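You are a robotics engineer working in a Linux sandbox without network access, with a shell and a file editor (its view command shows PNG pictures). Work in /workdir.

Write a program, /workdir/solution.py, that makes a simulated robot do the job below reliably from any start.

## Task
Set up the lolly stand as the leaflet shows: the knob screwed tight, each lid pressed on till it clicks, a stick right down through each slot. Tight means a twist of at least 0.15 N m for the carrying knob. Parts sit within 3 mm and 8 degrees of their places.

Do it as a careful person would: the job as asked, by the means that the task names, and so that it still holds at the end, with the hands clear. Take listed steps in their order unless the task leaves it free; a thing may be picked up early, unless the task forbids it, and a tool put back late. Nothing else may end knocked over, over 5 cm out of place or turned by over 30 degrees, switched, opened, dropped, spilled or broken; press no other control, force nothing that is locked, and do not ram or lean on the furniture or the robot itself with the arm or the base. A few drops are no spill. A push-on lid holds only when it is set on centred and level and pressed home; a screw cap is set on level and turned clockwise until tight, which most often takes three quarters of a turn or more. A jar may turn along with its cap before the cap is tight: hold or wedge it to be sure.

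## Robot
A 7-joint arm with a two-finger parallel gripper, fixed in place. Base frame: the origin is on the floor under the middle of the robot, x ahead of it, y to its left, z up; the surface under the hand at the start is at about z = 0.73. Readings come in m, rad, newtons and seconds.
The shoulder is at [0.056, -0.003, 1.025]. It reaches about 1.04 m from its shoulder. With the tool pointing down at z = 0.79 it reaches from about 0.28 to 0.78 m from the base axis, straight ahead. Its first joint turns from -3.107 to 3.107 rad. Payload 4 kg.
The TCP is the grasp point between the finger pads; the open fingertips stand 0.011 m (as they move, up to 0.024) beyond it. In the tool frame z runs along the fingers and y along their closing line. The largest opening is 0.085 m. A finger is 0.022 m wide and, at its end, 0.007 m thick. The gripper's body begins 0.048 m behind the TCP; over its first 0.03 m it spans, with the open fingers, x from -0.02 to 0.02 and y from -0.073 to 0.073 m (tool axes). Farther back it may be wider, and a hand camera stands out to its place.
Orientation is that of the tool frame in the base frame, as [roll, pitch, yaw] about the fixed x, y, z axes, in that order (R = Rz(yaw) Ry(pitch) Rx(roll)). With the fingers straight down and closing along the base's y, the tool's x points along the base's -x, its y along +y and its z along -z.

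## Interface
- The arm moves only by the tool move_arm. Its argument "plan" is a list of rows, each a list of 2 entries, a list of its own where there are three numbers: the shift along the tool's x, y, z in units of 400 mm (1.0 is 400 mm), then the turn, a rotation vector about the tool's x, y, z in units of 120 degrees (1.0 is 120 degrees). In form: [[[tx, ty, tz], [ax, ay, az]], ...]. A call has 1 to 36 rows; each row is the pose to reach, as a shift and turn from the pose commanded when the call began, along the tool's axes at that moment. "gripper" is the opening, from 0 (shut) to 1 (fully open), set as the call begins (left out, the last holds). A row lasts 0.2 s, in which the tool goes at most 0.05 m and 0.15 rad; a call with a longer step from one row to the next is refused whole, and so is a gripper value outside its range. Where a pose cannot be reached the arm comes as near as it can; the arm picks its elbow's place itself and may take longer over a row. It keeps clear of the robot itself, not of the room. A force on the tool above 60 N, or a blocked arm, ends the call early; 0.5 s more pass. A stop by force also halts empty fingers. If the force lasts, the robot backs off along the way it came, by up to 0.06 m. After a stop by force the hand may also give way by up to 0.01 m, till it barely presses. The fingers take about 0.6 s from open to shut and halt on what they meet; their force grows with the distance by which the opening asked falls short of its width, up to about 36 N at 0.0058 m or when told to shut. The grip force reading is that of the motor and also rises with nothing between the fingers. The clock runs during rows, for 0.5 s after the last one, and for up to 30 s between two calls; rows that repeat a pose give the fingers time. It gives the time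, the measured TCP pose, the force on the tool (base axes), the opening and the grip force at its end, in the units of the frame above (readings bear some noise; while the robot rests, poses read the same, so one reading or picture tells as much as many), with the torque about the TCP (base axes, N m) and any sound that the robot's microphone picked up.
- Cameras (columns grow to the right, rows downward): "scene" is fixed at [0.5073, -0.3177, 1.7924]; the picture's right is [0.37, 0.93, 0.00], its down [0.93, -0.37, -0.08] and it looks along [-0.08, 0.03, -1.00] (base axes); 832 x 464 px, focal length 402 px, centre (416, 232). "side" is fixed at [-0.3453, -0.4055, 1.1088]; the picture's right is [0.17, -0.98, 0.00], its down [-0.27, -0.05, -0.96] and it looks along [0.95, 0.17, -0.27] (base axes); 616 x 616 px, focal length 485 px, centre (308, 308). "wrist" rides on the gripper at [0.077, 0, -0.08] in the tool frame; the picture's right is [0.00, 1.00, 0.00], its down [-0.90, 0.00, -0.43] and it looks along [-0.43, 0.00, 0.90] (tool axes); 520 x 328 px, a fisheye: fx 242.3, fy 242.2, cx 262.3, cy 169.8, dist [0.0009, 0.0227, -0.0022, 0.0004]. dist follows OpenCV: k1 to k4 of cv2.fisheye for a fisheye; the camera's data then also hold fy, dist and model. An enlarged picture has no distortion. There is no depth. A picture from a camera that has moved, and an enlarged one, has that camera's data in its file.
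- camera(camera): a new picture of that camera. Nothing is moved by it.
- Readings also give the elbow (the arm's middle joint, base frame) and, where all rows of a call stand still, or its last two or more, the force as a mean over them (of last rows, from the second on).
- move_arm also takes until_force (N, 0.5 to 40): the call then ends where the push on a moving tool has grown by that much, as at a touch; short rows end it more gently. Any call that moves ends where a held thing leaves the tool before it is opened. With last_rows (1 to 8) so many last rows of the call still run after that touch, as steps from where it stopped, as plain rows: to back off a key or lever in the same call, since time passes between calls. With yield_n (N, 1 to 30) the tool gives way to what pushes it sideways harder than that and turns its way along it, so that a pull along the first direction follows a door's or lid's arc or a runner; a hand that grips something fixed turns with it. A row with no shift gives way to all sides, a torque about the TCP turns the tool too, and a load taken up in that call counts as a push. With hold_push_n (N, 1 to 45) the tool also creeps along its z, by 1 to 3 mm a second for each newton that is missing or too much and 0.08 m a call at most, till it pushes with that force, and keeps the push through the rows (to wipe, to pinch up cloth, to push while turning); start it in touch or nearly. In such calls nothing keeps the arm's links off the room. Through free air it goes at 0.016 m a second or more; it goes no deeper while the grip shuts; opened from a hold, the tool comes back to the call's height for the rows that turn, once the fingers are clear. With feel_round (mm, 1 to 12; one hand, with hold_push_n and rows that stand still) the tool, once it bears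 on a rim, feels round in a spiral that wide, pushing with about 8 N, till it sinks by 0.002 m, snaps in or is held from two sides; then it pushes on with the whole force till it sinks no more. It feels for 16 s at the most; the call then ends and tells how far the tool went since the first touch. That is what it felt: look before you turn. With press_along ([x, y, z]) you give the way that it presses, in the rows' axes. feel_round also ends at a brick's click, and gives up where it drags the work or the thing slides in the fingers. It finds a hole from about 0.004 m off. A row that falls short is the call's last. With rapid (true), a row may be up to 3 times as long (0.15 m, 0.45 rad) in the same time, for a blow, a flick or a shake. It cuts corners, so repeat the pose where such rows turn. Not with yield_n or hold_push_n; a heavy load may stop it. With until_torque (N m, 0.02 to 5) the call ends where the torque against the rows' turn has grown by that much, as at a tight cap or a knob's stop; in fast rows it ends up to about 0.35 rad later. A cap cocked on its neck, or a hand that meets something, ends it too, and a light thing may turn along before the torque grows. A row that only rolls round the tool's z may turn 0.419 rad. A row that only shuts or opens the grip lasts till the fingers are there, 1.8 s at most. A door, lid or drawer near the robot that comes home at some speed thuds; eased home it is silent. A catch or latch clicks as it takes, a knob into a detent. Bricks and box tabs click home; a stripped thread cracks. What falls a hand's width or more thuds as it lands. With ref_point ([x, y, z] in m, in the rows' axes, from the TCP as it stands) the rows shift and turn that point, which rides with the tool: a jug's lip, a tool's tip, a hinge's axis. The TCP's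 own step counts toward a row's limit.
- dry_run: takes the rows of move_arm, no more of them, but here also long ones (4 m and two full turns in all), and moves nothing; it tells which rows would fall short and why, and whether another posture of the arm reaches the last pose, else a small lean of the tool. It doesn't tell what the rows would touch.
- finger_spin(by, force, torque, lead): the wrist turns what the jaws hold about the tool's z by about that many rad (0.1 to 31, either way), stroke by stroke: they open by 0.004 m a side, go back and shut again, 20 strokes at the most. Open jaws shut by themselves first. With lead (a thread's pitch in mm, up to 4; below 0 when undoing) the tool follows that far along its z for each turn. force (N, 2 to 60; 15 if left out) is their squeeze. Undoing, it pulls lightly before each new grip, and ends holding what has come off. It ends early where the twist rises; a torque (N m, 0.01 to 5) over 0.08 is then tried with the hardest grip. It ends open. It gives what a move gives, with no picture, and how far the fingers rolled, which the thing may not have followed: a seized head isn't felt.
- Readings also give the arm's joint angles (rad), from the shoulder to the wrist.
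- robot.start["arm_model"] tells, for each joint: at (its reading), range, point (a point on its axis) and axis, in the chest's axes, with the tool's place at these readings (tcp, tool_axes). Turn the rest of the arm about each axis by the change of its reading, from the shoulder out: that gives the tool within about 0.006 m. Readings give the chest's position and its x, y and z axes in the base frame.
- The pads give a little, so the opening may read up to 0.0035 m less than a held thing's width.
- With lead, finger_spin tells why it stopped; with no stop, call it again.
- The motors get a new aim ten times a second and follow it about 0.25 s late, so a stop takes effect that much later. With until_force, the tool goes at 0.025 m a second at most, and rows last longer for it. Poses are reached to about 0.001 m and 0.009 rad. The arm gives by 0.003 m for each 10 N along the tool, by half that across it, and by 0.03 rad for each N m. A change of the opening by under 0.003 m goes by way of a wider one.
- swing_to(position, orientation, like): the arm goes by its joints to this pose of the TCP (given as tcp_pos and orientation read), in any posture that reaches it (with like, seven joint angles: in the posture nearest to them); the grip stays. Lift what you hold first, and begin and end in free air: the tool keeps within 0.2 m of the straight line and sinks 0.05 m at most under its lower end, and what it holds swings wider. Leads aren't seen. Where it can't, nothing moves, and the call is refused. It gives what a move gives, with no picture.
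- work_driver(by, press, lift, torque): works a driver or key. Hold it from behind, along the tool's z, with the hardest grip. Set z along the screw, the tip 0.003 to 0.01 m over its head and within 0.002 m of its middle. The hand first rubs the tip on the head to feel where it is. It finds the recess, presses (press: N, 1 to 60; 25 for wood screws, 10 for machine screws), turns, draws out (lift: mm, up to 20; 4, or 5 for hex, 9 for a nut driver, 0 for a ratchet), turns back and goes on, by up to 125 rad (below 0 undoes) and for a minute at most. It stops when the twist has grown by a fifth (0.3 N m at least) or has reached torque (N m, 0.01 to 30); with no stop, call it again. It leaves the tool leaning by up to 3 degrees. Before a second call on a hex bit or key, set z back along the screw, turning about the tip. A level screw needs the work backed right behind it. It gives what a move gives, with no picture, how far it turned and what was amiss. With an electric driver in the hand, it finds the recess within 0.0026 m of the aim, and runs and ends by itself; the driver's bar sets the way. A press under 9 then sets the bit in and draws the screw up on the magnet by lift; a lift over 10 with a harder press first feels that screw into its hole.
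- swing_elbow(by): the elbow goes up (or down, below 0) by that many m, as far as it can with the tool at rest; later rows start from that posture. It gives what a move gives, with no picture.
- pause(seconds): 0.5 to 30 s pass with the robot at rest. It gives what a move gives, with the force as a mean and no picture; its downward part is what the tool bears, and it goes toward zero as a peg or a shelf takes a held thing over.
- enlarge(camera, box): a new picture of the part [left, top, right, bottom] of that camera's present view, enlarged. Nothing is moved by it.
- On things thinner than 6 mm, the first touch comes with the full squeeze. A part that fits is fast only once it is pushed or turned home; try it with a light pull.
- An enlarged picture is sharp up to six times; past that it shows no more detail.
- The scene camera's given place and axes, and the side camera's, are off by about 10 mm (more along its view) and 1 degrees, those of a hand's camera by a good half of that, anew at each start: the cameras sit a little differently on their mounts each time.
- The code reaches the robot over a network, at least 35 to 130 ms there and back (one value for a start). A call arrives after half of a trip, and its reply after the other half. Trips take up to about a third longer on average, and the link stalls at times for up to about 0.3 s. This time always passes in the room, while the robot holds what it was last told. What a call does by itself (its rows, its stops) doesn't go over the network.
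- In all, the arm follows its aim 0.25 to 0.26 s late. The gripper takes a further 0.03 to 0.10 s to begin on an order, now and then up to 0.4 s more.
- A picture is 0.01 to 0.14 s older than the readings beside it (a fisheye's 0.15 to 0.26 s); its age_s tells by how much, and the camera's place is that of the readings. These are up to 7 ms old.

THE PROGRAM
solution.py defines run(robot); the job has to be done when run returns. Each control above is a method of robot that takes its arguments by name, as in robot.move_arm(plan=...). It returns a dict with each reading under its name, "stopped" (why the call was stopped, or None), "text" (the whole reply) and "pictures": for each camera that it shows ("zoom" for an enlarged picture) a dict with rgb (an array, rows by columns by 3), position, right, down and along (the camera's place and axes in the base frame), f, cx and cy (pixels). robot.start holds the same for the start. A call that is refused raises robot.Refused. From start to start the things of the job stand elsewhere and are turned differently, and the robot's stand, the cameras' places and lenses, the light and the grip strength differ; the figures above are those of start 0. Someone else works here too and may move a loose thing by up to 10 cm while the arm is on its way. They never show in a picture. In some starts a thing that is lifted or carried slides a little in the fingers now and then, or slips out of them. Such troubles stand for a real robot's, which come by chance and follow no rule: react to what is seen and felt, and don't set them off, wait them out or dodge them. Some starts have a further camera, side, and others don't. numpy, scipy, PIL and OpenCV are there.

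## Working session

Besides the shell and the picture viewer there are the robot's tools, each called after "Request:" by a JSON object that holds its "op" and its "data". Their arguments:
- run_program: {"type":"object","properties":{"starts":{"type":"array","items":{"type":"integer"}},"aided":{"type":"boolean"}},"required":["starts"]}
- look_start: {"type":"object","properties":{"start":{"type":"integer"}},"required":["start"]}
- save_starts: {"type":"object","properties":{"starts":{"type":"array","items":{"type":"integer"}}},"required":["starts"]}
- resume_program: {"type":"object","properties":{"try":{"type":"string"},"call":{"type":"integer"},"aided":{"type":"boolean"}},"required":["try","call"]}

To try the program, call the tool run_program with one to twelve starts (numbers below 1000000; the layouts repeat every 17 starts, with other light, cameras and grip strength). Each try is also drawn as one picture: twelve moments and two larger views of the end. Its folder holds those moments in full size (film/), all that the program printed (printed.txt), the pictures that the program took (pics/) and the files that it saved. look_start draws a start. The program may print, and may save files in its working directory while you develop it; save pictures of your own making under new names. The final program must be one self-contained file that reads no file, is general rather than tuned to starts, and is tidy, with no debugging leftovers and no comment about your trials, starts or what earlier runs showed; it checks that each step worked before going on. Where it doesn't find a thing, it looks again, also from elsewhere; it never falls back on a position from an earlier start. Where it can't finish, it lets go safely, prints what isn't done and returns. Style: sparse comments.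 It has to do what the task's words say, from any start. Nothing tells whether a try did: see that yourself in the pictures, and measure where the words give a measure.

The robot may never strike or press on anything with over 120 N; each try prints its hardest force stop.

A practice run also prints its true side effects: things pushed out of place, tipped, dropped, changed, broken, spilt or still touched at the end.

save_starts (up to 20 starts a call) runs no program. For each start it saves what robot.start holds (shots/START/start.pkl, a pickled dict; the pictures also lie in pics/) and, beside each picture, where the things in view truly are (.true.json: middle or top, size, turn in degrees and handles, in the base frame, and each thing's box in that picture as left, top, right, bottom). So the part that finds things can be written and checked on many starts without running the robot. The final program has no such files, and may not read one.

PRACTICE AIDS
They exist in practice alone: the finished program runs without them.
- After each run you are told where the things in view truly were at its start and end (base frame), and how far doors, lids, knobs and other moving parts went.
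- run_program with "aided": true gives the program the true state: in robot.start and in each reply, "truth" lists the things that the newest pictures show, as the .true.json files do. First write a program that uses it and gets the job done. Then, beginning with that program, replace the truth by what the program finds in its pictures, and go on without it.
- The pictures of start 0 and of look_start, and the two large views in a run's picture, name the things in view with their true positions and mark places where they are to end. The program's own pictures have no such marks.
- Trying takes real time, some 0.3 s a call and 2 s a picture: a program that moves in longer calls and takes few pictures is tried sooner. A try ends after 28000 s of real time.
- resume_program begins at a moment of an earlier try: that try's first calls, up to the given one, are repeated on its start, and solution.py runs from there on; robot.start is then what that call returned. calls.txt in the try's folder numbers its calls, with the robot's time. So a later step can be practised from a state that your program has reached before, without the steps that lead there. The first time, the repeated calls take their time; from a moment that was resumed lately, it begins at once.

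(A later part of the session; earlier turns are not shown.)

```bash
cd /workdir && cat src/e_plan.py && cat dev/show.sh && dev/show.sh 041_start44 44 60 t
```

```text
# ---------------------------------------------------------------- planning

# width: between the pads; lows: the pads' lowest corner over the part's foot; opening: to come and go with;
# turns: in how many turns it fits its seat; entry: how far over its seat it can first touch;
# headings (as indices) and tilts: how the hand may hold it.
Handling = namedtuple('Handling', 'width lows opening turns entry headings tilts')
HEADINGS = np.arange(48) * np.pi / 24
TILTS = (0, .12, .25, .38, .5, .62, .75, -.15, -.3, -.45)
STEEP = tuple(side * tilt for side in (1, -1) for tilt in np.arange(.37, 1.95, .15))
CORNERWISE = tuple(tilt for tilt in STEEP if abs(np.cos(tilt)) > .1)
FROM_ABOVE = (44, 46, 0, 2, 4, 20, 22, 24, 26, 28)
HANDLING = {'holder': Handling(.034, [.0065], .048, 6, .0225, range(48), TILTS),
            'knob': Handling(.0315, [.038], .046, 48, .007, range(48), (0,)),
            'mould': Handling(.0368, [.0575], .05, 48, .052, range(48), TILTS),
            'lid': Handling(.044, [.002], .054, 2, .0105, range(48), TILTS),
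            'stick': Handling(.002, [.096], .016, 2, .083, (0, 24), TILTS)}
RIGHTING = {'knob': Handling(.0315, [.034], .046, 24, .01, FROM_ABOVE, STEEP),
            'mould': Handling(.0368, [.0585], .054, 24, .01, FROM_ABOVE, STEEP),
            'lid': Handling(.044, [.002], .054, 24, .01, (46, 0, 2, 22, 24, 26), STEEP),
            'stick': Handling(.01, [.103, .085, .067], .02, 2, .083, (12, 36), CORNERWISE)}
UPENDING = Handling(.044, [-.008], .054, 24, .01, range(0, 48, 2), np.outer((1, -1), (2.15, 2.25, 2.35, 2.45)).ravel())


class Seat:
    """A place for a part, fixed to the thing that carries it."""

    def __init__(self, host, offset):
        self.host, self.offset = host, offset

    @property
    def pose(self):
        return self.host.pose @ self.offset


class Hold:
    """A part in the fingers: how it was gripped, how it sits there now, and where it can be put down."""

    def __init__(self, part, tool):
        self.part, self.handling, self.rest = part, handling_of(part), part.pose
        self.gripped = self.in_hand = inv(tool) @ part.pose
        self.gripped[1, 3] = 0
        self.parking, self.attempts = False, 0

    def tool(self, pose):
        """Where the tool is when the part has that pose."""
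        return pose @ inv(self.in_hand)

    def park(self, place, by):
        """Marks the part to be put down: on a new place, if there is one, turned about its own axis."""
        self.parking = True
        if place:
            self.rest, self.gripped, self.in_hand = place.pose, self.gripped @ inv(by), self.in_hand @ inv(by)


def handling_of(part):
    if part.kind == 'lid' and lean(part.pose) > 2.5:
        return UPENDING
    return (RIGHTING if part.fallen else HANDLING)[part.kind]


def styles(handling):
    return list(product(handling.lows, handling.tilts))


def grip_on(handling, heading, low, tilt):
    """The tool's pose in the frame of a part that it holds."""
    axes, sine, cosine = attitude(HEADINGS[heading], tilt), abs(np.sin(tilt)), abs(np.cos(tilt))
    bite = .008
    if handling is RIGHTING['stick']:
        # A flat stick is pinched short of its round end, by the pads' corners that rest on the table.
        low, bite = low - .022 * sine, (.0025 - .011 * cosine) / sine
    contact = (low + bite * cosine + .011 * sine) * UP
    return frame(axes, contact - axes[:, 2] * (fingertip(handling.width) - bite))


class Planner:
    """Chooses grips and ways that the arm reaches and that keep the hand off everything else."""

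    def __init__(self, arm, scene):
        self.arm, self.scene = arm, scene

    def costs(self, poses, opening, rise, part):
        """How awkward it is to come down to each of these poses."""
        hand, columns = hand_points(opening), self.scene.columns(part)
        costs = np.array([max(self.arm.strain(pose), self.arm.strain(raised(pose, rise))) for pose in poses])
        for k in np.flatnonzero(np.isfinite(costs)):
            points = apply(poses[k], hand)
            near = columns[columns[:, 2] > points[:, 2].min() - .02]
            low = points[points[:, 2] < near[:, 2].max(initial=0) + .02]
            near = near[norm(near[:, :2] - poses[k][:2, 3]) < norm(low[:, :2] - poses[k][:2, 3]).max(initial=0) + .1]
            gaps = np.maximum(cdist(low[:, :2], near[:, :2]) - near[:, 3], low[:, 2:] - near[:, 2])
            heights = points[:, 2] - self.scene.table
            body_height = heights[hand[:, 2] < -.035].min()
            gaps = np.array([gaps.min(initial=.02), self.scene.wall_gap(points) / 2, body_height / 3])
            tilt = np.pi - lean(poses[k])
            costs[k] += ((.004 / gaps) ** 2).sum() + max(tilt, 3 * tilt - 1.5) + 300 * max(.002 - heights.min(), 0)
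            if gaps.min() < .001 or heights.min() < -.002 or (part.kind == 'stick' and tilt > 1.25):
                costs[k] = np.inf
        return costs

    def table(self, part, pose, headings, rise):
        """The cost of each style and heading of grip on a part at this pose."""
        handling = handling_of(part)
        poses = [pose @ grip_on(handling, heading, *style) for style in styles(handling) for heading in headings]
        table = np.full((len(styles(handling)), len(HEADINGS)), np.inf)
        table[:, list(headings)] = self.costs(poses, handling.opening, rise, part).reshape(len(table), -1)
        return table

    def urgency(self, handling, seat):
        """Far slots go first: a stick that has to be picked off the table may reach only the near ones."""
        return 15 * norm(seat.pose[:3, 3] - self.arm.shoulder) if handling is HANDLING['stick'] else 0

    def taking(self, part):
        return self.table(part, part.pose, handling_of(part).headings, .04)

    def setting(self, part, seats):
        """The cost of each style and heading of grip for setting a part into the best of the seats."""
        handling = handling_of(part)
        rolls = range(0, len(HEADINGS), len(HEADINGS) // handling.turns)
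        headings = sorted({(heading + roll) % len(HEADINGS) for heading in handling.headings for roll in rolls})
        tables = [self.table(part, seat.pose, headings, handling.entry + .04) - self.urgency(handling, seat)
                  for seat in seats]
        return np.min([np.roll(table, roll, 1) for table in tables for roll in rolls] or [np.inf], 0)

    def in_order(self, parts):
        """Fallen parts first, then those with the least choice of grips, while most seats are free."""
        def rank(part):
            choice = np.exp(-self.taking(part)).sum()
            return not part.fallen, choice if choice > .3 else 1e3 - choice

        return sorted(parts, key=rank)

    def grip(self, part, seats):
        """The grip that serves best both to take the part and to set it into one of the seats, if any does."""
        handling, setting = handling_of(part), self.setting(part, seats)
        total = self.taking(part) + setting
        if handling is RIGHTING['stick']:
            # Either end of a lying stick may serve as its top.
            pose, part.pose = part.pose, part.pose @ UPTURNED['stick']
            other = self.taking(part) + setting
            total, part.pose = (other, part.pose) if other.min() < total.min() else (total, pose)
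        style, heading = np.unravel_index(total.argmin(), total.shape)
        log('grip', part.kind, part.origin, 'style', np.round(styles(handling)[style], 3), 'heading', wrap(part.yaw + HEADINGS[heading]), 'cost', total.min())  #D
        return grip_on(handling, heading, *styles(handling)[style]) if np.isfinite(total.min()) else None

    def seat(self, hold, seats):
        """The seat, and the turn in it, that the held part is best set into."""
        handling = hold.handling
        turns = [spun(yaw) for yaw in np.arange(handling.turns) * 2 * np.pi / handling.turns]
        costs = np.array([self.costs([hold.tool(seat.pose @ by) for by in turns], handling.opening,
                                     handling.entry + .03, hold.part) - self.urgency(handling, seat) for seat in seats])
        log('seat costs', costs.min(1))  #D
        if np.isinf(costs.min()):
            return None, None
        which, by = np.unravel_index(costs.argmin(), costs.shape)
        return seats[which], turns[by]

    def drag(self, stick, spots):
        """A pose of the shut fingers that bears on a lying stick, and a clear shift toward one of the spots."""
        columns, shares = self.scene.columns(stick), np.linspace(0, 1, 9)
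        leaning = [(attitude(heading, tilt), .011 * np.sin(tilt)) for heading in HEADINGS[::4] for tilt in (0, .25, .5)]
        touches = [frame(axes, point + (lift + .001) * UP - axes[:, 2] * fingertip(0))
                   for point in apply(stick.pose, np.outer((.057, .018, .096), UP)) for axes, lift in leaning]
        for shift in sorted(.08 * level(HEADINGS[::3]), key=lambda by: cdist([stick.ball()[0] + by], spots).min()):
            gaps = [(cdist((stick.outline() + share * shift)[:, :2], columns[:, :2]) - columns[:, 3]).min()
                    for share in shares]
            if min(gaps) > min(gaps[0] - .001, .003):
                costs = sum(self.costs([frame(origin=share * shift) @ touch for touch in touches], 0, .04, stick)
                            for share in shares[::2])
                if np.isfinite(costs.min()):
                    return touches[costs.argmin()], shift
        return None, None

    def inland(self, pose):
        """The pose, moved off the walls so far that the hand can turn."""
        for wall in self.scene.walls:
            ends = apply(inv(wall) @ pose, np.array([(0, 0, 0), (0, 0, -WRIST_TO_TCP)]))[:, 0]
            pose = frame(origin=-wall[:3, 0] * max((ends + (.14, .08)).max(), 0)) @ pose
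        return pose

    def way(self, goal, opening, held=None):
        """Goals that lead up, across at a height that clears everything, and down to the goal."""
        start, scene = self.arm.pose, self.scene
        points, columns = hand_points(opening), scene.columns(held)
        if held:
            points = np.vstack([points, apply(inv(start), held.outline())])
        height = max(start[2, 3], goal[2, 3])
        if apart(start, frame(goal[:3, :3], [*goal[:2, 3], start[2, 3]]), .04, .5):
            hanging = max(pose[2, 3] - apply(pose, points)[:, 2].min() for pose in (start, goal))
            height = max(height, scene.table + .09 + hanging)
        least_gap = min(.04, *(scene.wall_gap(apply(pose, points)) - .003 for pose in (start, goal)))
        unbend = avoid_walls = False
        for _ in range(6):
            ends = [raised(pose, height - pose[2, 3]) for pose in (start, goal)]
            via = [frame(attitude(bearing(pose[:3, 1]) + np.pi / 2, 0), pose[:3, 3]) for pose in ends] if unbend else []
            way = [ends[0], *(map(self.inland, via or ends) if avoid_walls else via), ends[1]]
            path = self.arm.path(way, .015) or [start]
            swept = np.array([apply(pose, points) for pose in path])
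            if not unbend and max(map(self.arm.bend, path)) > max(MOST_BEND, *map(self.arm.bend, ends)) + .03:
                log('unbend')  #D
                unbend = True
                continue
            if not avoid_walls and scene.wall_gap(swept) < least_gap:
                avoid_walls = True
                continue
            swept = swept[len(self.arm.path(way[:1], .015)):].reshape(-1, 3)
            swept = swept[swept[:, 2] < columns[:, 2].max(initial=0) + .018]
            near = cdist(swept[:, :2], columns[:, :2]) < columns[:, 3] + .012
            lift = np.max((columns[:, 2] + .018 - swept[:, 2:])[near], initial=0)
            if lift < .002:
                break
            height += lift
        return [*way, goal]
#!/bin/bash
# show.sh run from to [t]  : debug lines between call numbers; t keeps traces
awk -v a=$2 -v b=$3 '$1>=a && $1<=b' runs/$1/debug.txt | sed -E "s/\{'mean force[^]]*\](, )?\}?//; s/stopped in row ([0-9]+): (.{0,50}).*/STOP\1 \2/; s/ +/ /g" | ( [ "$4" = t ] && cat || grep -v ' \. ' ) | cut -c1-230
 44 89.0 . 1 {} [0.5064 0.0998 0.7897] d [ 3.5 -2.9 -2.1] F [0.2, 0.5, 0.2] M 0.0 w 0.0462 j [ 0.5 0.7 0.5 1.8 -0.5 0.7 0.4] 
 45 89.0 located knob share 0.78 shift [ 0.1 -0.2 0. ] turn [ 0. -0. -0.]
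 45 89.0 vs truth knob [0. 0.5 1. ] yaw tilt 0.0 0
 46 90.7 . 4 {'gripper': 0.0} [0.506 0.0993 0.7897] d [-0. -1. 0.2] F [-0.9, -0.1, -0.8] M 0.01 w 0.0317 j [ 0.5 0.7 0.5 1.8 -0.5 0.7 0.4] 
 46 90.7 gripped 0.0317
 46 90.7 seat costs [0.0495]
 47 92.6 . 6 {} [0.5053 0.0985 0.9167] d [-0.7 -1.8 0.4] F [0.3, 0.1, -0.2] M 0.0 w 0.0317 j [ 0.6 0.5 0.6 1.7 -0.3 1. 0.3] 
 48 94.6 . 7 {} [0.6664 0.0241 0.9159] d [-2.2 -2.8 -0.4] F [-0.7, -0.1, -1.0] M 0.0 w 0.0317 j [ 0.3 0.9 0.6 1.1 -0.4 1.3 0.2] 
 49 94.6 in hand knob [0.93 0.93 0.54 0.41] shift [0.9 0.7 0.2] turn [ 0.1 -0.2 -0. ]
 49 94.6 vs truth knob [-1.5 0.4 1.4] yaw tilt 0.2 1
 49 94.6 stand share 0.82 shift [-0.2 -0.1 0. ] turn [-0. -0. 0.1]
 49 94.6 vs truth base [-0.8 1.5 0.7] yaw 0.0 tilt 0.0 0
 50 97.2 . 8 {'until_force': 4} [0.6711 0.0277 0.8898] d [2.6 0.9 0.5] F [0.5, 0.7, -0.6] M -0.02 w 0.0317 j [ 0.3 0.9 0.6 1.1 -0.4 1.3 0.2] 
 51 98.3 . 3 {} [0.6689 0.027 0.8891] d [ 0.4 0.2 -0.2] F [-0.1, -0.5, -0.4] M 0.01 w 0.0317 j [ 0.3 0.9 0.6 1.1 -0.4 1.3 0.2] 
 52 99.5 . 3 {} [0.6683 0.0264 0.89 ] d [-0.2 -0.4 0.7] F [0.3, -0.1, -0.2] M -0.02 w 0.0317 j [ 0.3 0.9 0.6 1.1 -0.4 1.3 0.2] 
 53 100.7 . 3 {} [0.6689 0.0271 0.8886] d [ 0.4 0.3 -0.7] F [0.6, -0.2, -0.1] M -0.04 w 0.0317 j [ 0.3 0.9 0.6 1.1 -0.4 1.3 0.2] 
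 54 102.1 . 7 {'until_force': 4} [0.668 0.0273 0.8761] d [-0.5 0.5 7.8] F [0.1, 0.3, -10.0] M 0.01 w 0.0317 j [ 0.3 0.9 0.6 1.1 -0.4 1.2 0.2] STOP5 the force on the tool changed by as much as was as
 54 102.1 touch True [-0.4742 0.5099 -0.2237]
 55 124.5 . spin {} [0.6702 0.0292 0.8792] d [0. 0. 0.] F [0.2, -0.6, 0.3] M -0.03 w 0.0001 j [ 0.2 0.9 0.4 1.1 -0.3 1.2 -0. ] the grip shut on nothing 'fingers rolled': 3.316, 'strokes': 2}
 56 126.6 . spin {} [0.6702 0.0292 0.8792] d [0. 0. 0.] F [0.1, 0.6, -0.9] M 0.01 w 0.0001 j [ 0.2 0.9 0.4 1.1 -0.3 1.2 -0. ] the jaws are shut, and hold nothing 'fingers rolled': 0.0, 'strokes': 0}
 57 128.8 . 8 {'gripper': 0.5411764705882353} [0.6706 0.0295 0.8786] d [ 0.4 0.3 -0.6] F [0.5, -0.3, -0.4] M -0.02 w 0.0457 j [ 0.2 0.9 0.2 1.1 -0.2 1.2 0.6] 
 58 130.5 . 4 {'gripper': 0.0} [0.6706 0.0295 0.8785] d [ 0.4 0.3 -0.7] F [-0.8, 0.2, -0.2] M 0.01 w 0.0 j [ 0.2 0.9 0.2 1.1 -0.2 1.2 0.6] 
 59 131.7 . 3 {'hold_push_n': 8} [0.6706 0.0295 0.8683] d [ 0.4 0.3 -10.9] F [-0.4, 0.2, -0.1] M 0.0 w 0.0 j [ 0.2 0.9 0.2 1.1 -0.2 1.2 0.6] 
 60 134.7 . 12 {'hold_push_n': 8, 'until_torque': 0.15} [0.6713 0.0297 0.8474] d [ 1.1 0.5 -31.8] F [-1.2, 1.2, 6.1] M 0.03 w 0.0 j [ 0.2 0.9 0.3 1.1 -0.2 1.1 0.5] 
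```

```bash
cd /workdir && cat src/a_geometry.py
```

```text
"""Sets up the lolly stand: ring holder, knob, moulds, lids and sticks, in the leaflet's order."""
from collections import namedtuple
from contextlib import suppress
from functools import partial
from itertools import islice, product

import cv2
import numpy as np
from numpy.linalg import inv
from scipy.ndimage import map_coordinates, maximum_filter
from scipy.spatial.distance import cdist
from scipy.spatial.transform import Rotation

UP = np.array([0., 0., 1.])


class Unfinished(Exception):
    """A step that could not be done."""


class Setback(Exception):
    """A mishap that another attempt may mend."""


# ---------------------------------------------------------------- frames

def frame(axes=np.eye(3), origin=(0, 0, 0)):
    pose = np.eye(4)
    pose[:3, :3], pose[:3, 3] = axes, origin
    return pose


def turn(vector):
    return Rotation.from_rotvec(vector).as_matrix()


def rotvec(axes):
    return Rotation.from_matrix(axes).as_rotvec()


def twist(six):
    return frame(turn(six[3:6]), six[:3])


def upright(origin, yaw=0.):
    return frame(turn(yaw * UP), origin)


def spun(yaw):
    return frame(turn(yaw * UP))


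def raised(pose, by):
    return frame(origin=by * UP) @ pose


def apply(pose, points):
    return points @ pose[:3, :3].T + pose[:3, 3]


def norm(vectors):
    return np.linalg.norm(vectors, axis=-1)


def unit(vectors):
    return vectors / np.maximum(norm(vectors), 1e-12)[..., None]


def level(angle):
    return np.stack([np.cos(angle), np.sin(angle), np.zeros_like(angle)], -1)


def lattice(xs, ys):
    return np.stack(np.meshgrid(xs, ys, [0.], indexing='ij'), -1)[:, :, 0]


def bearing(vector):
    return np.arctan2(vector[..., 1], vector[..., 0])


def wrap(angle, period=2 * np.pi):
    return (angle + period / 2) % period - period / 2


def lean(pose):
    return np.arccos(np.clip(pose[2, 2], -1, 1))


def apart(one, other, shift, angle):
    return norm(one[:3, 3] - other[:3, 3]) > shift or norm(rotvec(one[:3, :3].T @ other[:3, :3])) > angle


def attitude(heading, tilt):
    """Tool axes with the camera's side toward `heading` and the fingers leaning that way by `tilt`."""
    return turn(heading * UP) @ turn([0, -tilt, 0]) @ np.diag([1., -1., -1.])


# ---------------------------------------------------------------- the hand

MOUNT = frame(attitude(np.pi / 2, 0) @ np.diag([1., -1., -1.]), (.0771, 0, -.0804))
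MOUNT[:3, :3] = turn([0, -.445, 0]) @ MOUNT[:3, :3]


def fingertip(width):
    """How far the fingertips stand beyond the TCP."""
    return np.sqrt(.0571 ** 2 - (width / 2 - .0042) ** 2) - .0331


def hand_boxes(width):
    """The hand as boxes in the tool frame, each a low and a high corner."""
    gap, tip = width / 2, fingertip(width)
    finger = np.array([[(-.011, gap, tip - .038), (.011, gap + .007, tip)],
                       [(-.008, gap, tip - .04), (.008, gap + .0145, tip - .006)],
                       [(-.018, gap, tip - .06), (.018, gap + .034, tip - .039)],
                       [(-.018, .01, -.095), (.018, .061 + gap / 3, tip - .06)]])
    body = [[(-.02, -.04, -.075), (.02, .04, -.048)],
            [(-.038, -.04, -.16), (.038, .04, -.075)],
            [(-.058, -.016, -.118), (-.034, .016, -.083)],
            [(.066, -.014, -.113), (.104, .014, -.078)],
            [(.03, -.045, -.162), (.08, .045, -.14)],
            [(-.044, -.044, -.35), (.044, .044, -.16)]]
    return np.concatenate([finger, np.sort(finger * [1, -1, 1], axis=1), body])


def hand_points(width):
    """Points along the edges and over the lower faces of the hand's boxes."""
    points = []
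    for low, high in hand_boxes(width):
        pitch = .01 if high[2] > -.1 else .03
        axes = [np.linspace(a, b, int((b - a) / pitch) + 2) for a, b in zip(low, high)]
        grid = np.stack(np.meshgrid(*axes), -1).reshape(-1, 3)
        points.append(grid[(((grid == low) | (grid == high)).sum(1) >= 2) | (grid[:, 2] == high[2])])
    return np.concatenate(points)


# ---------------------------------------------------------------- the parts

# Radius against height; a part's frame lies in the middle of its foot.
PROFILE = {kind: np.array(nodes).T for kind, nodes in {
    'base': [(0, .078), (.004, .078), (.0041, .0127), (.0565, .0127), (.0566, .009), (.075, .009),
             (.079, .004), (.0935, .004)],
    'holder': [(0, .017), (.022, .017)],
    'knob': [(0, .011), (.015, .011), (.0399, .0076), (.04, .0157), (.0535, .0157), (.058, .011)],
    'mould': [(0, .0138), (.026, .016), (.0528, .0181), (.053, .022), (.0552, .022), (.0554, .0184),
              (.074, .0184), (.075, .0175)],
    'lid': [(0, .022), (.0134, .022), (.0135, .009), (.022, .009)],
    'stick': [(z, .004) for z in np.linspace(0, .114, 9)],
    'rack': [(0, .022), (.035, .024)]}.items()}
RINGS = .062 * level(np.arange(6) * np.pi / 3)
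SLOTS = np.array([(0, y, 0) for y in np.arange(-2.5, 3) * .032])
RACK = np.array([.024, .096, .035])
# How a part lies when it has fallen over, with its middle over the origin and its top toward x.
LYING = {'knob': frame(turn([0, 1.454, 0]), (-.029, 0, .0109)),
         'mould': frame(turn([0, 1.42, 0]), (-.037, 0, .0136)),
         'lid': frame(turn([0, np.pi / 2, 0]), (-.011, 0, .022)),
         'stick': frame(turn([0, np.pi / 2, 0]) @ turn(np.pi / 2 * UP), (-.057, 0, .001))}
UPTURNED = {kind: frame(turn([0, np.pi, 0]), PROFILE[kind][0, -1] * UP) for kind in ('lid', 'stick')}

# What an edge shows in: brightness of either sign, or a colour that is stronger inside.
PLAIN, LIGHT, GREEN, PINK, WOOD, PALE_WOOD = range(6)


def circle(radius, z, channel, count=48, centre=0., side=1, bulge=0.):
    """Edge points as rows of place, tangent, outward direction, channel and rounding."""
    out = level((np.arange(count) + .5) * 2 * np.pi / count)
    return np.c_[out * radius + z * UP + centre, np.cross(UP, out), out * side, [(channel, bulge)] * count]


def segment(start, end, out, channel, count):
    share = np.arange(1, count + 1)[:, None] / (count + 1)
    return np.c_[start + (end - start) * share, [[*unit(end - start), *out, channel, 0]] * count]


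def polygon(corners, channel, count, side=1):
    corners = np.array(corners)
    return np.vstack([segment(a, b, side * np.cross(unit(b - a), UP), channel, count)
                      for a, b in zip(corners, np.roll(corners, -1, 0))])


def hexagon(across, z, side=1):
    return polygon(level(np.radians(30 + 60 * np.arange(6))) * across / 3 ** .5 + z * UP, PLAIN, 5, side)


def rectangle(x, y, z, channel, count):
    return polygon([(x, y, z), (-x, y, z), (-x, -y, z), (x, -y, z)], channel, count)


def flanks(r0, z0, r1, z1, eye, channel, count):
    """The two outlines of a cone as the eye sees them."""
    cosine = (r0 + (r1 - r0) / (z1 - z0) * (eye[2] - z0)) / max(norm(eye[:2]), 1e-6)
    if abs(cosine) > .9:
        return np.zeros((0, 11))
    sides = level(bearing(eye) + np.array([1, -1]) * np.arccos(cosine))
    return np.vstack([segment(out * r0 + z0 * UP, out * r1 + z1 * UP, out, channel, count) for out in sides])


def facing_away(edges, eye, margin=0.):
    return edges[(unit(eye - edges[:, :3]) * edges[:, 6:9]).sum(1) < margin]


def edge_model(kind, eye):
    """The edges that a part shows to an eye, both in the part's frame."""
    if kind == 'base':
        edges = [circle(.0766, .004, LIGHT, 96), circle(.0127, .0565, PLAIN, 36),
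                 circle(.003, .0935, PLAIN, 12), flanks(.0127, .008, .0127, .0565, eye, PLAIN, 10)]
    elif kind == 'holder':
        rings = np.vstack([circle(radius, .0037, PLAIN, 30, centre, side)
                           for centre in RINGS for radius, side in ((.026, 1), (.019, -1))])
        edges = [facing_away(rings[norm(rings[:, :2]) > .038], eye, .05),
                 facing_away(np.vstack([circle(.017, .022, PLAIN, 24), hexagon(.017, .022, -1)]), eye, .2)]
    elif kind == 'knob':
        edges = [circle(r, z, PINK, 36) for r, z in ((.011, 0), (.0155, .04), (.0155, .0535), (.011, .058))]
        edges += [flanks(.011, 0, .011, .015, eye, PINK, 6), flanks(.011, .015, .0076, .04, eye, PINK, 8),
                  flanks(.0155, .04, .0155, .0535, eye, PINK, 6)]
    elif kind == 'mould':
        edges = [circle(.0132, .0012, GREEN, bulge=.0009), circle(.0212, .0538, GREEN, bulge=.001),
                 circle(.0175, .0738, GREEN, bulge=.0009), circle(.0169, .074, LIGHT, side=-1, bulge=.0009),
                 flanks(.014, 0, .0183, .053, eye, GREEN, 12), flanks(.0184, .056, .0184, .074, eye, GREEN, 6)]
    elif kind == 'lid':
        edges = [circle(.022, 0, PINK, 64), circle(.022, .0134, PINK, 64),
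                 flanks(.022, 0, .022, .0134, eye, PINK, 4)]
    elif kind == 'stick':
        out = unit(np.cross(UP, eye))
        corner = np.sign(out) * (.005, .001, 0)
        edges = [segment(side * corner + .004 * UP, side * corner + .11 * UP, side * out, WOOD, 24) for side in (1, -1)]
        if abs(eye[1]) > abs(eye[0]):
            edges += [segment(np.array([-.002, 0, z]), np.array([.002, 0, z]), side * UP, WOOD, 4)
                      for z, side in ((0, -1), (.114, 1))]
    else:
        top, foot = rectangle(*RACK, WOOD, 16), rectangle(*RACK[:2], 0, WOOD, 16)
        edges = [facing_away(top, eye), foot[((eye - foot[:, :3]) * foot[:, 6:9]).sum(1) > 0]]
    return np.vstack(edges)


def post_edges(_):
    return np.vstack([hexagon(.016, .075), hexagon(.011, .079)])


def slot_edges(eye):
    foot = rectangle(.009, .0078, .0134, PLAIN, 12)
    slot = np.vstack(np.split(rectangle(.0056, .0015, .018, PLAIN, 12), 4)[::2])
    return np.vstack([rectangle(.009, .0078, .0215, PLAIN, 12), foot[((eye - foot[:, :3]) * foot[:, 6:9]).sum(1) > 0],
                      slot[((eye - slot[:, :3]) * slot[:, 6:9]).sum(1) < .8 * eye[2]]])


class Thing:
    def __init__(self, kind, pose):
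        self.kind, self.pose = kind, pose

    @property
    def origin(self):
        return self.pose[:3, 3]

    @property
    def yaw(self):
        return bearing(self.pose[:3, 0])

    @property
    def fallen(self):
        return lean(self.pose) > .5

    def ball(self):
        """Middle and radius of a ball that holds the thing."""
        heights, radii = PROFILE[self.kind]
        radius = .1 if self.kind in ('holder', 'rack') else np.hypot(radii, heights - heights[-1] / 2).max()
        return apply(self.pose, heights[-1] / 2 * UP), radius

    def contains(self, points):
        local = apply(inv(self.pose), points)
        z, radius = local[..., 2], norm(local[..., :2])
        if self.kind in ('rack', 'stick'):
            half = RACK * [1, 1, .5] if self.kind == 'rack' else np.array([.005, .0015, .057])
            return (abs(local - half[2] * UP) < half - .0003).all(-1)
        inside = radius < np.interp(z, *PROFILE[self.kind], left=0, right=0) - .0003
        if self.kind == 'holder':
            flat = level(wrap(bearing(local), np.pi / 3)) * radius[..., None]
            off = norm(flat - RINGS[0])
            spoke = (abs(flat[..., 1]) < .006) & (radius < .04)
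            inside |= (z > 0) & (z < .0036) & (spoke | (off > .019) & (off < .026))
        return inside

    def blocks(self, points, ways, length):
        """Which rays, from points along unit ways, pass through the thing."""
        middle, radius = self.ball()
        nearest = ((middle - points) * ways).sum(1)
        near = (norm(points + ways * nearest[:, None] - middle) < radius) & (nearest > -radius)
        steps = nearest[near, None] + np.linspace(-radius, radius, 64)
        inside = self.contains(points[near, None] + ways[near, None] * steps[..., None])
        near[near] = (inside & (steps > .001) & (steps < length)).any(1)
        return near

    def discs(self):
        """Level discs that outline the thing, as rows of middle and radius in its own frame."""
        if self.kind == 'rack':
            return np.array([(0, y, z, .027) for _, y, _ in SLOTS for z in (0, RACK[2])])
        discs = [(0, 0, z, r) for z, r in PROFILE[self.kind].T]
        return np.array(discs + [(x, y, .004, .026) for x, y, _ in RINGS if self.kind == 'holder'])

    def outline(self):
        rim = level(np.arange(12) * np.pi / 6)
        return apply(self.pose, np.vstack([disc[:3] + disc[3] * rim for disc in self.discs()]))

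    def columns(self):
        """Upright cylinders that cover the thing, as rows of x, y, top and radius."""
        nodes = self.discs()
        return np.c_[apply(self.pose, nodes[:, :3]) + np.outer(nodes[:, 3] * np.sin(lean(self.pose)), UP), nodes[:, 3]]
```

```bash
cd /workdir && for r in $(ls -d runs/02[2-9]_* runs/03*_* runs/04*_* 2>/dev/null); do [ -f $r/debug.txt ] || continue; n=$(grep -m1 -n '\. spin' $r/debug.txt | cut -d: -f1); [ -z "$n" ] && continue; echo -n "$(basename $r) "; sed -n "$((n-2)),$((n))p" $r/debug.txt | sed -E 's/.*F \[[^,]*, [^,]*, ([^]]*)\].*STOP.*/\1/' | awk 'NR==1{match($0,/F \[[^]]*\]/); printf "%s ", substr($0,RSTART,RLENGTH)} NR==2{match($0,/\[[^]]*\]/); printf "%s ", substr($0,RSTART,RLENGTH)} NR==3{match($0,/\] [a-z].*/); s=$0; sub(/.*j \[[^]]*\]/,"",s); print substr(s,1,140)}'; done | tail -90
```

```text
022_start50 F [0.0, 0.8, -0.7] [-0.3128  0.1887 -0.367 ]   {'mean force': [-0.15, 0.13, -0.14], 'fingers rolled': 15.708, 'strokes': 6}
022_start52 F [0.6, -1.3, 0.5] [ 0.8169 -0.5166 -0.673 ]   {'mean force': [-0.2, -0.01, 0.04], 'fingers rolled': 15.882, 'strokes': 6}
022_start54 F [0.4, 0.6, 0.0] [ 0.4964 -0.325  -0.7612]   {'mean force': [-0.09, 0.08, -0.1], 'fingers rolled': 15.708, 'strokes': 6}
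023_start61 F [0.5, -0.4, 1.1] [ 0.8079  0.451  -0.667 ]   {'mean force': [0.05, 0.03, -0.41], 'fingers rolled': 15.882, 'strokes': 6}
023_start62 F [0.6, -0.3, -0.1] [ 0.2337  0.3649 -0.7239]   {'mean force': [0.0, -0.1, 0.03], 'fingers rolled': 15.882, 'strokes': 6}
023_start63 F [0.6, -1.1, 0.7] [-0.3184  0.388  -0.3037]   {'mean force': [-0.08, 0.01, 0.25], 'fingers rolled': 15.533, 'strokes': 6}
023_start64 F [-0.7, 1.7, -0.1] [-0.167  -0.1546 -0.5166]   {'mean force': [0.0, 0.25, 0.11], 'fingers rolled': 15.708, 'strokes': 6}
023_start65 F [0.6, -0.4, -0.3] [ 0.0303 -0.5129 -0.2576]   {'mean force': [0.0, 0.15, -0.02], 'fingers rolled': 15.882, 'strokes': 6}
023_start66 F [0.8, 0.7, -0.2] [ 0.6567 -0.634  -0.8245]   {'mean force': [-0.04, -0.13, -0.2], 'fingers rolled': 16.057, 'strokes': 6}
023_start67 F [0.0, 0.2, -0.8] [-0.4894 -0.7389  0.1219]   {'mean force': [-0.1, 0.11, -0.06], 'fingers rolled': 15.882, 'strokes': 6}
023_start68 F [0.4, 0.1, 0.5] [ 0.0418 -0.4592 -0.2695]   {'mean force': [0.08, -0.21, -0.07], 'fingers rolled': 15.708, 'strokes': 6}
023_start69 F [0.4, 1.3, -0.1] [0.2297 0.325  0.0136]   {'mean force': [0.0, 0.15, 0.34], 'fingers rolled': 15.882, 'strokes': 6}
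023_start70 F [0.5, -0.1, 0.1] [ 0.2911 -0.0358 -0.381 ]   {'mean force': [0.02, -0.01, -0.04], 'fingers rolled': 15.708, 'strokes': 6}
023_start71 F [1.3, -1.5, -0.1] [ 0.4144 -1.4619 -0.8741]   {'mean force': [0.06, -0.21, -0.05], 'fingers rolled': 15.708, 'strokes': 6}
023_start72 F [-0.4, 0.1, 0.6] [-1.0433  0.4344 -0.1597]   {'mean force': [0.2, -0.02, -0.25], 'fingers rolled': 15.882, 'strokes': 6}
024_start34 F [0.3, -0.4, -0.1] [ 0.4352 -0.8017  2.861 ]   {'mean force': [-0.22, -0.17, -0.23], 'fingers rolled': 15.708, 'strokes': 6}
024_start36 F [0.6, -0.5, 0.1] [ 0.2833  0.1292 -0.1381]   {'mean force': [0.08, -0.21, -0.12], 'fingers rolled': 15.882, 'strokes': 6}
024_start38 F [0.1, -0.8, 0.3] [ 0.2356 -0.0523 -0.3601]   {'mean force': [-0.18, -0.09, 0.11], 'fingers rolled': 15.882, 'strokes': 6}
024_start39 F [-0.5, 0.3, -0.5] [ 0.8169 -0.7804 -1.5479]   {'mean force': [0.21, -0.07, -0.19], 'fingers rolled': 15.882, 'strokes': 6}
024_start41 F [-0.3, 0.2, 0.1] [-0.7612 -0.921  -0.6548]   {'mean force': [-0.1, -0.07, 0.05], 'fingers rolled': 15.533, 'strokes': 6}
024_start43 F [0.3, -0.5, 0.6] [-0.1461  0.189   0.7955]   {'mean force': [-0.17, -0.07, 0.03], 'fingers rolled': 15.882, 'strokes': 6}
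024_start44 F [0.3, -0.4, 1.1] [ 0.1326 -0.7573 -0.093 ]   {'mean force': [-0.03, -0.1, 0.0], 'fingers rolled': 15.708, 'strokes': 6}
024_start45 F [0.2, 0.3, 1.3] [ 0.816  -0.2246  0.0322]   {'mean force': [0.29, -0.2, -0.13], 'fingers rolled': 15.882, 'strokes': 6}
025_start73 F [-2.6, -0.1, -1.0] [-0.3665  1.1729  2.0087]   {'mean force': [0.17, 0.11, 0.18], 'fingers rolled': 15.882, 'strokes': 6}
025_start74 F [1.2, 0.5, 0.0] [ 0.2174 -0.6641 -0.4692]   {'mean force': [0.0, 0.01, -0.34], 'fingers rolled': 15.708, 'strokes': 6}
025_start75 F [0.3, -0.2, 0.0] [ 0.5726 -0.1358  0.0203]   {'mean force': [0.37, -0.21, 0.03], 'fingers rolled': 15.708, 'strokes': 6}
025_start76 F [-0.1, 0.4, 0.7] [-0.2522  0.6583 -0.4869]   {'mean force': [0.06, -0.01, -0.12], 'fingers rolled': 16.057, 'strokes': 6}
025_start77 F [1.5, -0.1, 0.4] [ 0.7818 -0.3586  3.0842]   {'mean force': [0.2, -0.06, -0.06], 'fingers rolled': 15.882, 'strokes': 6}
025_start78 F [0.4, -0.6, 0.2] [-0.0199  0.4598 -0.4723]   {'mean force': [-0.02, -0.12, 0.0], 'fingers rolled': 15.882, 'strokes': 6}
025_start79 F [0.1, 0.0, 0.3] [-0.298  -0.0721 -1.2108]   {'mean force': [0.01, -0.21, -0.12], 'fingers rolled': 15.882, 'strokes': 6}
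025_start80 F [0.5, -0.9, 0.0] [ 0.6706 -0.6549 -0.6903]   {'mean force': [-0.06, 0.08, -0.07], 'fingers rolled': 15.708, 'strokes': 6}
025_start81 F [-0.2, -0.6, 0.1] [ 0.1675 -0.1193  0.0275]   {'mean force': [-0.18, -0.03, 0.07], 'fingers rolled': 15.708, 'strokes': 6}
025_start82 F [0.7, 0.7, 0.4] [-0.0964  0.3652 -0.2584]   {'mean force': [0.11, -0.1, -0.1], 'fingers rolled': 15.882, 'strokes': 6}
025_start83 F [0.0, 0.8, 0.5] [ 0.5548 -0.1698 -1.4216]   {'mean force': [-0.03, -0.22, 0.0], 'fingers rolled': 16.057, 'strokes': 6}
025_start85 F [0.0, 0.1, 0.2] [-0.1797 -0.2433 -0.2538]   {'mean force': [0.08, -0.01, -0.25], 'fingers rolled': 15.708, 'strokes': 6}
026_start34 F [-0.3, -0.5, 0.3] [ 1.3969 -1.232   3.0566]   {'mean force': [-0.12, -0.03, 0.03], 'fingers rolled': 15.708, 'strokes': 6}
026_start36 F [0.1, 0.5, -0.3] [-0.8284 -0.0515 -0.5888]   {'mean force': [0.07, -0.12, 0.01], 'fingers rolled': 15.882, 'strokes': 6}
026_start37 F [0.8, 0.7, 0.6] [ 0.2638 -0.7439 -0.3548]   {'mean force': [-0.06, 0.14, -0.11], 'fingers rolled': 15.882, 'strokes': 6}
026_start38 F [0.3, -0.3, 0.3] [ 0.2195 -0.1339 -0.3766]   {'mean force': [0.16, -0.19, 0.16], 'fingers rolled': 15.882, 'strokes': 6}
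026_start40 F [0.0, -0.2, 0.7] [ 0.2867 -0.5471 -0.3165]   {'mean force': [0.14, 0.1, -0.08], 'fingers rolled': 15.533, 'strokes': 6}
026_start41 F [0.6, -0.5, 0.1] [-0.1929 -0.6575 -0.3356]   {'mean force': [0.14, 0.07, 0.03], 'fingers rolled': 15.708, 'strokes': 6}
026_start43 F [0.3, -1.3, 1.0] [ 0.3695  0.6489 -0.3557]   {'mean force': [0.19, 0.25, -0.3], 'fingers rolled': 15.882, 'strokes': 6}
026_start45 F [-0.2, -0.1, 0.0] [ 0.1746 -0.4887 -0.2091]   {'mean force': [0.16, 0.01, 0.12], 'fingers rolled': 15.882, 'strokes': 6}
027_start34 F [0.5, 0.0, 0.4] [ 0.6066 -1.0638  2.8715]   {'mean force': [-0.07, 0.03, 0.03], 'fingers rolled': 15.708, 'strokes': 6}
027_start36 F [0.2, -0.3, 0.3] [ 0.325   0.0773 -0.3727]   {'mean force': [-0.07, -0.18, -0.2], 'fingers rolled': 15.882, 'strokes': 6}
027_start37 F [-0.3, 0.0, 0.3] [ 0.4297 -0.255  -1.1193]   {'mean force': [0.09, -0.2, 0.0], 'fingers rolled': 15.882, 'strokes': 6}
027_start38 F [-0.6, -0.1, 0.5] [ 0.6786  0.0459 -1.3625]   {'mean force': [-0.03, 0.07, -0.16], 'fingers rolled': 15.882, 'strokes': 6}
027_start40 F [1.0, 1.5, 1.0] [ 0.5538  0.083  -0.1187]   {'mean force': [-0.04, -0.1, -0.08], 'fingers rolled': 15.533, 'strokes': 6}
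027_start41 F [1.2, 0.3, 0.6] [ 0.341  -0.786  -0.7007]   {'mean force': [0.04, 0.09, -0.02], 'fingers rolled': 15.708, 'strokes': 6}
027_start43 F [-0.8, -1.0, 0.3] [ 0.1776  0.6166 -0.3258]   {'mean force': [-0.05, -0.06, -0.22], 'fingers rolled': 15.882, 'strokes': 6}
027_start45 F [0.1, 0.0, 1.8] [ 0.4776 -0.0453 -0.2962]   {'mean force': [0.2, 0.04, -0.18], 'fingers rolled': 15.882, 'strokes': 6}
037_start34 F [2.7, 0.1, -1.2] [ 1.1284 -1.0566  2.9941]   {'mean force': [-0.02, -0.14, 0.02], 'fingers rolled': 15.708, 'strokes': 6}
037_start36 F [0.0, -0.8, 0.8] [-0.0875 -0.3403  0.4749]   {'mean force': [-0.12, -0.17, -0.24], 'fingers rolled': 15.882, 'strokes': 6}
037_start37 F [-0.6, 0.0, 0.9] [-0.0756 -0.8739 -0.1414]   {'mean force': [-0.09, 0.02, -0.1], 'fingers rolled': 15.882, 'strokes': 6}
037_start38 F [1.1, -0.1, -0.7] [ 0.5742 -0.0459 -0.8048]   {'mean force': [-0.04, 0.06, 0.07], 'fingers rolled': 15.882, 'strokes': 6}
037_start40 F [-0.6, -0.2, 0.8] [ 0.3079  1.2576 -0.6456]   {'mean force': [-0.13, -0.23, -0.01], 'fingers rolled': 15.533, 'strokes': 6}
037_start41 F [-0.1, -1.2, 0.4] [ 0.053   0.2952 -0.3877]   {'mean force': [0.11, 0.02, 0.04], 'fingers rolled': 15.882, 'strokes': 6}
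037_start43 F [-0.4, -0.2, 0.5] [-0.1025 -0.157  -0.2134]   {'mean force': [0.06, -0.23, 0.14], 'fingers rolled': 15.882, 'strokes': 6}
037_start45 F [0.0, -0.4, 0.0] [ 0.1249 -0.111  -0.4003]   {'mean force': [-0.15, 0.0, 0.03], 'fingers rolled': 15.882, 'strokes': 6}
041_start34 F [-0.1, -0.9, 0.5] [ 1.1793 -1.0359  3.117 ]   {'mean force': [-0.13, -0.32, -0.13], 'fingers rolled': 15.708, 'strokes': 6}
041_start35 F [0.8, 0.3, -0.5] [ 0.018  -0.3531 -0.1692]   {'mean force': [0.07, -0.02, 0.12], 'fingers rolled': 15.882, 'strokes': 6}
041_start38 F [-0.4, -0.4, 0.3] [ 0.5472 -0.0592 -0.1701]   {'mean force': [0.23, -0.31, 0.16], 'fingers rolled': 15.882, 'strokes': 6}
041_start39 F [1.4, -0.4, -1.4] [ 0.3896 -0.9368 -0.4285]   {'mean force': [0.03, 0.11, -0.33], 'fingers rolled': 15.882, 'strokes': 6}
041_start40 F [0.0, 0.1, 0.4] [ 0.3888  0.1965 -0.5134]   {'mean force': [0.41, -0.14, -0.06], 'fingers rolled': 15.708, 'strokes': 6}
041_start41 F [0.5, -0.8, 1.5] [-0.1188 -0.181  -0.4382]   {'mean force': [0.01, -0.05, 0.01], 'fingers rolled': 15.708, 'strokes': 6}
041_start42 F [-0.1, -0.8, -0.3] [ 0.8538 -0.544  -0.4987]   {'mean force': [0.23, 0.01, 0.15], 'fingers rolled': 16.057, 'strokes': 6}
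041_start44 F [0.1, 0.3, -10.0] [-0.4742  0.5099 -0.2237]  the grip shut on nothing {'mean force': [0.12, -0.06, 0.0], 'fingers rolled': 3.316, 'strokes': 2}
041_start46 F [0.1, -0.2, 0.6] [ 0.1143  0.0442 -0.2391]   {'mean force': [-0.01, 0.32, -0.15], 'fingers rolled': 15.533, 'strokes': 6}
041_start47 F [0.9, 2.3, 1.4] [ 0.4659  0.2829 -0.5912]   {'mean force': [0.12, 0.03, 0.11], 'fingers rolled': 15.708, 'strokes': 6}
041_start48 F [1.3, -0.3, 0.4] [-0.0293 -0.0668 -0.5763]   {'mean force': [-0.01, -0.05, -0.08], 'fingers rolled': 15.882, 'strokes': 6}
041_start50 F [0.5, 0.5, 0.3] [ 0.4998  0.4355 -0.3275]   {'mean force': [0.0, -0.15, -0.13], 'fingers rolled': 15.708, 'strokes': 6}
```

```bash
cd /workdir && ls runs/041_start44 runs/041_start44/pics | head -80; sed -n 50,58p runs/041_start44/calls.txt | cut -c1-600
```

```text
runs/041_start44:
calls.txt
debug.txt
film
film.png
pics
printed.txt
snaps.pkl
solution.py

runs/041_start44/pics:
000_scene.json
000_scene.png
000_side.json
000_side.png
000_wrist.json
000_wrist.png
004_wrist.json
004_wrist.png
006_wrist.json
006_wrist.png
007_zoom.json
007_zoom.png
011_wrist.json
011_wrist.png
012_zoom.json
012_zoom.png
015_wrist.json
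015_wrist.png
016_zoom.json
016_zoom.png
019_wrist.json
019_wrist.png
021_wrist.json
021_wrist.png
024_wrist.json
024_wrist.png
027_zoom.json
027_zoom.png
028_zoom.json
028_zoom.png
030_zoom.json
030_zoom.png
034_zoom.json
034_zoom.png
039_zoom.json
039_zoom.png
048_zoom.json
048_zoom.png
050_zoom.json
050_zoom.png
053_zoom.json
053_zoom.png
056_zoom.json
056_zoom.png
061_zoom.json
061_zoom.png
50 97.2 s move_arm
51 98.3 s move_arm
52 99.5 s move_arm
53 100.7 s move_arm
54 102.1 s move_arm
55 124.5 s finger_spin
56 126.6 s finger_spin
57 128.8 s move_arm
58 130.5 s move_arm
```

```bash
cd /workdir && cat > solution.py <<'E'
import numpy as np
def short(r):
    return {k: r[k] for k in ('time','tcp_pos','ft_force','moment','width','stopped') if k in r}, r.get('heard'), r.get('fingers rolled'), [(t['name'], np.round(t['centre'],4).tolist(), t['tilt'], t['yaw']) for t in r.get('truth', []) if 'knob' in t['name'] or 'base' in t['name'] or 'holder' in t['name']]
def run(robot):
    print(short(robot.start)); print(robot.start['text'][:900])
    print(short(robot.pause(seconds=1)))
    print(short(robot.enlarge(camera='wrist', box=[180,150,340,310])))
    for k in range(4):
        r = robot.finger_spin(by=1.3, force=15, torque=.06, lead=1.25)
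        print(short(r)); 
        print(short(robot.enlarge(camera='wrist', box=[180,150,340,310])))
E
ls runs/041_start44/film
```

```text
00_0s.png
01_24s.png
02_61s.png
03_79s.png
04_125s.png
05_147s.png
06_183s.png
07_217s.png
08_274s.png
09_324s.png
10_406s.png
11_463s.png
```

Request:
{"op": "resume_program", "data": {"try": "041_start44", "call": 54, "aided": true}}

```text
start 44: the program ran to its end; ended at 146 s after 10 calls; force stops 0; side effects: none; picture: runs/042_start44/film.png
truly, at the start (base frame, m): lolly stand base middle [0.667, 0.025, 0.777], turned -164.0 degrees; ring holder middle [0.725, 0.25, 0.741], turned -60.0 degrees; lolly mould middle [0.594, -0.204, 0.767], turned 119.0 degrees; lolly stick middle [0.717, -0.191, 0.795], turned -6.0 degrees; lolly mould middle [0.397, -0.265, 0.767], turned -4.0 degrees; lolly stick middle [0.713, -0.222, 0.795], turned -6.0 degrees; lolly mould middle [0.576, -0.286, 0.767], turned 49.0 degrees; lolly stick middle [0.71, -0.256, 0.795], turned -6.0 degrees; lolly mould middle [0.413, 0.01, 0.767], turned 48.0 degrees; lolly stick middle [0.706, -0.286, 0.795], turned -6.0 degrees; lolly mould middle [0.424, -0.132, 0.767], turned 66.0 degrees; lolly stick middle [0.703, -0.32, 0.795], turned -6.0 degrees; lolly mould middle [0.501, -0.123, 0.767], turned -101.0 degrees; lolly stick middle [0.699, -0.35, 0.795], turned -6.0 degrees; carrying knob middle [0.503, 0.102, 0.759], turned 111.0 degrees; mould lid middle [0.372, 0.236, 0.741], turned 109.0 degrees
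truly, at the end (base frame, m): lolly stand base middle [0.667, 0.028, 0.777], turned -164.0 degrees; ring holder middle [0.667, 0.028, 0.798], turned -104.0 degrees; lolly mould middle [0.594, -0.204, 0.767], turned 119.0 degrees; lolly stick middle [0.717, -0.191, 0.795], turned -6.0 degrees; lolly mould middle [0.397, -0.265, 0.767], turned -4.0 degrees; lolly stick middle [0.713, -0.222, 0.795], turned -6.0 degrees; lolly mould middle [0.576, -0.286, 0.767], turned 49.0 degrees; lolly stick middle [0.71, -0.256, 0.795], turned -6.0 degrees; lolly mould middle [0.413, 0.01, 0.767], turned 48.0 degrees; lolly stick middle [0.706, -0.286, 0.795], turned -6.0 degrees; lolly mould middle [0.424, -0.132, 0.767], turned 66.0 degrees; lolly stick middle [0.703, -0.32, 0.795], turned -6.0 degrees; lolly mould middle [0.501, -0.123, 0.767], turned -101.0 degrees; lolly stick middle [0.699, -0.35, 0.795], turned -6.0 degrees; carrying knob middle [0.667, 0.028, 0.845], turned 160.0 degrees; mould lid middle [0.372, 0.236, 0.741], turned 109.0 degrees
, -0.2], 'moment': [-0.01, 0.01, -0.01], 'width': 0.0316, 'stopped': None}, None, None, [('lolly stand base', [0.667, 0.027, 0.777], 0, -164.0), ('ring holder', [0.666, 0.028, 0.798], 0, -104.0), ('carrying knob', [0.667, 0.028, 0.851], 0, 98.0)])
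({'stopped': None}, None, None, [('lolly stand base', [0.667, 0.027, 0.777], 0, -164.0), ('ring holder', [0.666, 0.028, 0.798], 0, -104.0), ('carrying knob', [0.667, 0.028, 0.851], 0, 98.0)])
({'time': 110.7, 'tcp_pos': [0.668, 0.0283, 0.8818], 'ft_force': [-0.3, -0.1, -0.4], 'moment': [-0.01, 0.02, 0.01], 'width': 0.0471, 'stopped': None}, None, 1.292, [('lolly stand base', [0.667, 0.027, 0.777], 0, -164.0), ('ring holder', [0.666, 0.028, 0.798], 0, -104.0), ('carrying knob', [0.667, 0.027, 0.845], 0, 23.0)])
({'stopped': None}, None, None, [('lolly stand base', [0.667, 0.027, 0.777], 0, -164.0), ('ring holder', [0.666, 0.028, 0.798], 0, -104.0), ('carrying knob', [0.667, 0.027, 0.845], 0, 23.0)])
({'time': 117.6, 'tcp_pos': [0.6671, 0.0276, 0.8817], 'ft_force': [0.7, 0.3, 0.2], 'moment': [0.02, 0.01, 0.0], 'width': 0.0478, 'stopped': None}, None, 1.292, [('lolly stand base', [0.667, 0.028, 0.777], 0, -164.0), ('ring holder', [0.667, 0.028, 0.798], 0, -104.0), ('carrying knob', [0.667, 0.028, 0.845], 0, -51.0)])
({'stopped': None}, None, None, [('lolly stand base', [0.667, 0.028, 0.777], 0, -164.0), ('ring holder', [0.667, 0.028, 0.798], 0, -104.0), ('carrying knob', [0.667, 0.028, 0.845], 0, -51.0)])
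({'time': 131.6, 'tcp_pos': [0.667, 0.0276, 0.882], 'ft_force': [0.8, -0.1, 0.3], 'moment': [0.0, 0.0, -0.01], 'width': 0.0478, 'stopped': None}, None, 1.292, [('lolly stand base', [0.667, 0.028, 0.777], 0, -164.0), ('ring holder', [0.667, 0.028, 0.798], 0, -104.0), ('carrying knob', [0.667, 0.028, 0.845], 0, -126.0)])
({'stopped': None}, None, None, [('lolly stand base', [0.667, 0.028, 0.777], 0, -164.0), ('ring holder', [0.667, 0.028, 0.798], 0, -104.0), ('carrying knob', [0.667, 0.028, 0.845], 0, -126.0)])
({'time': 145.7, 'tcp_pos': [0.667, 0.0275, 0.8825], 'ft_force': [0.0, 0.3, 0.1], 'moment': [0.01, -0.05, 0.03], 'width': 0.0478, 'stopped': None}, None, 1.292, [('lolly stand base', [0.667, 0.028, 0.777], 0, -164.0), ('ring holder', [0.667, 0.028, 0.798], 0, -104.0), ('carrying knob', [0.667, 0.028, 0.845], 0, 160.0)])
({'stopped': None}, None, None, [('lolly stand base', [0.667, 0.028, 0.777], 0, -164.0), ('ring holder', [0.667, 0.028, 0.798], 0, -104.0), ('carrying knob', [0.667, 0.028, 0.845], 0, 160.0)])
```

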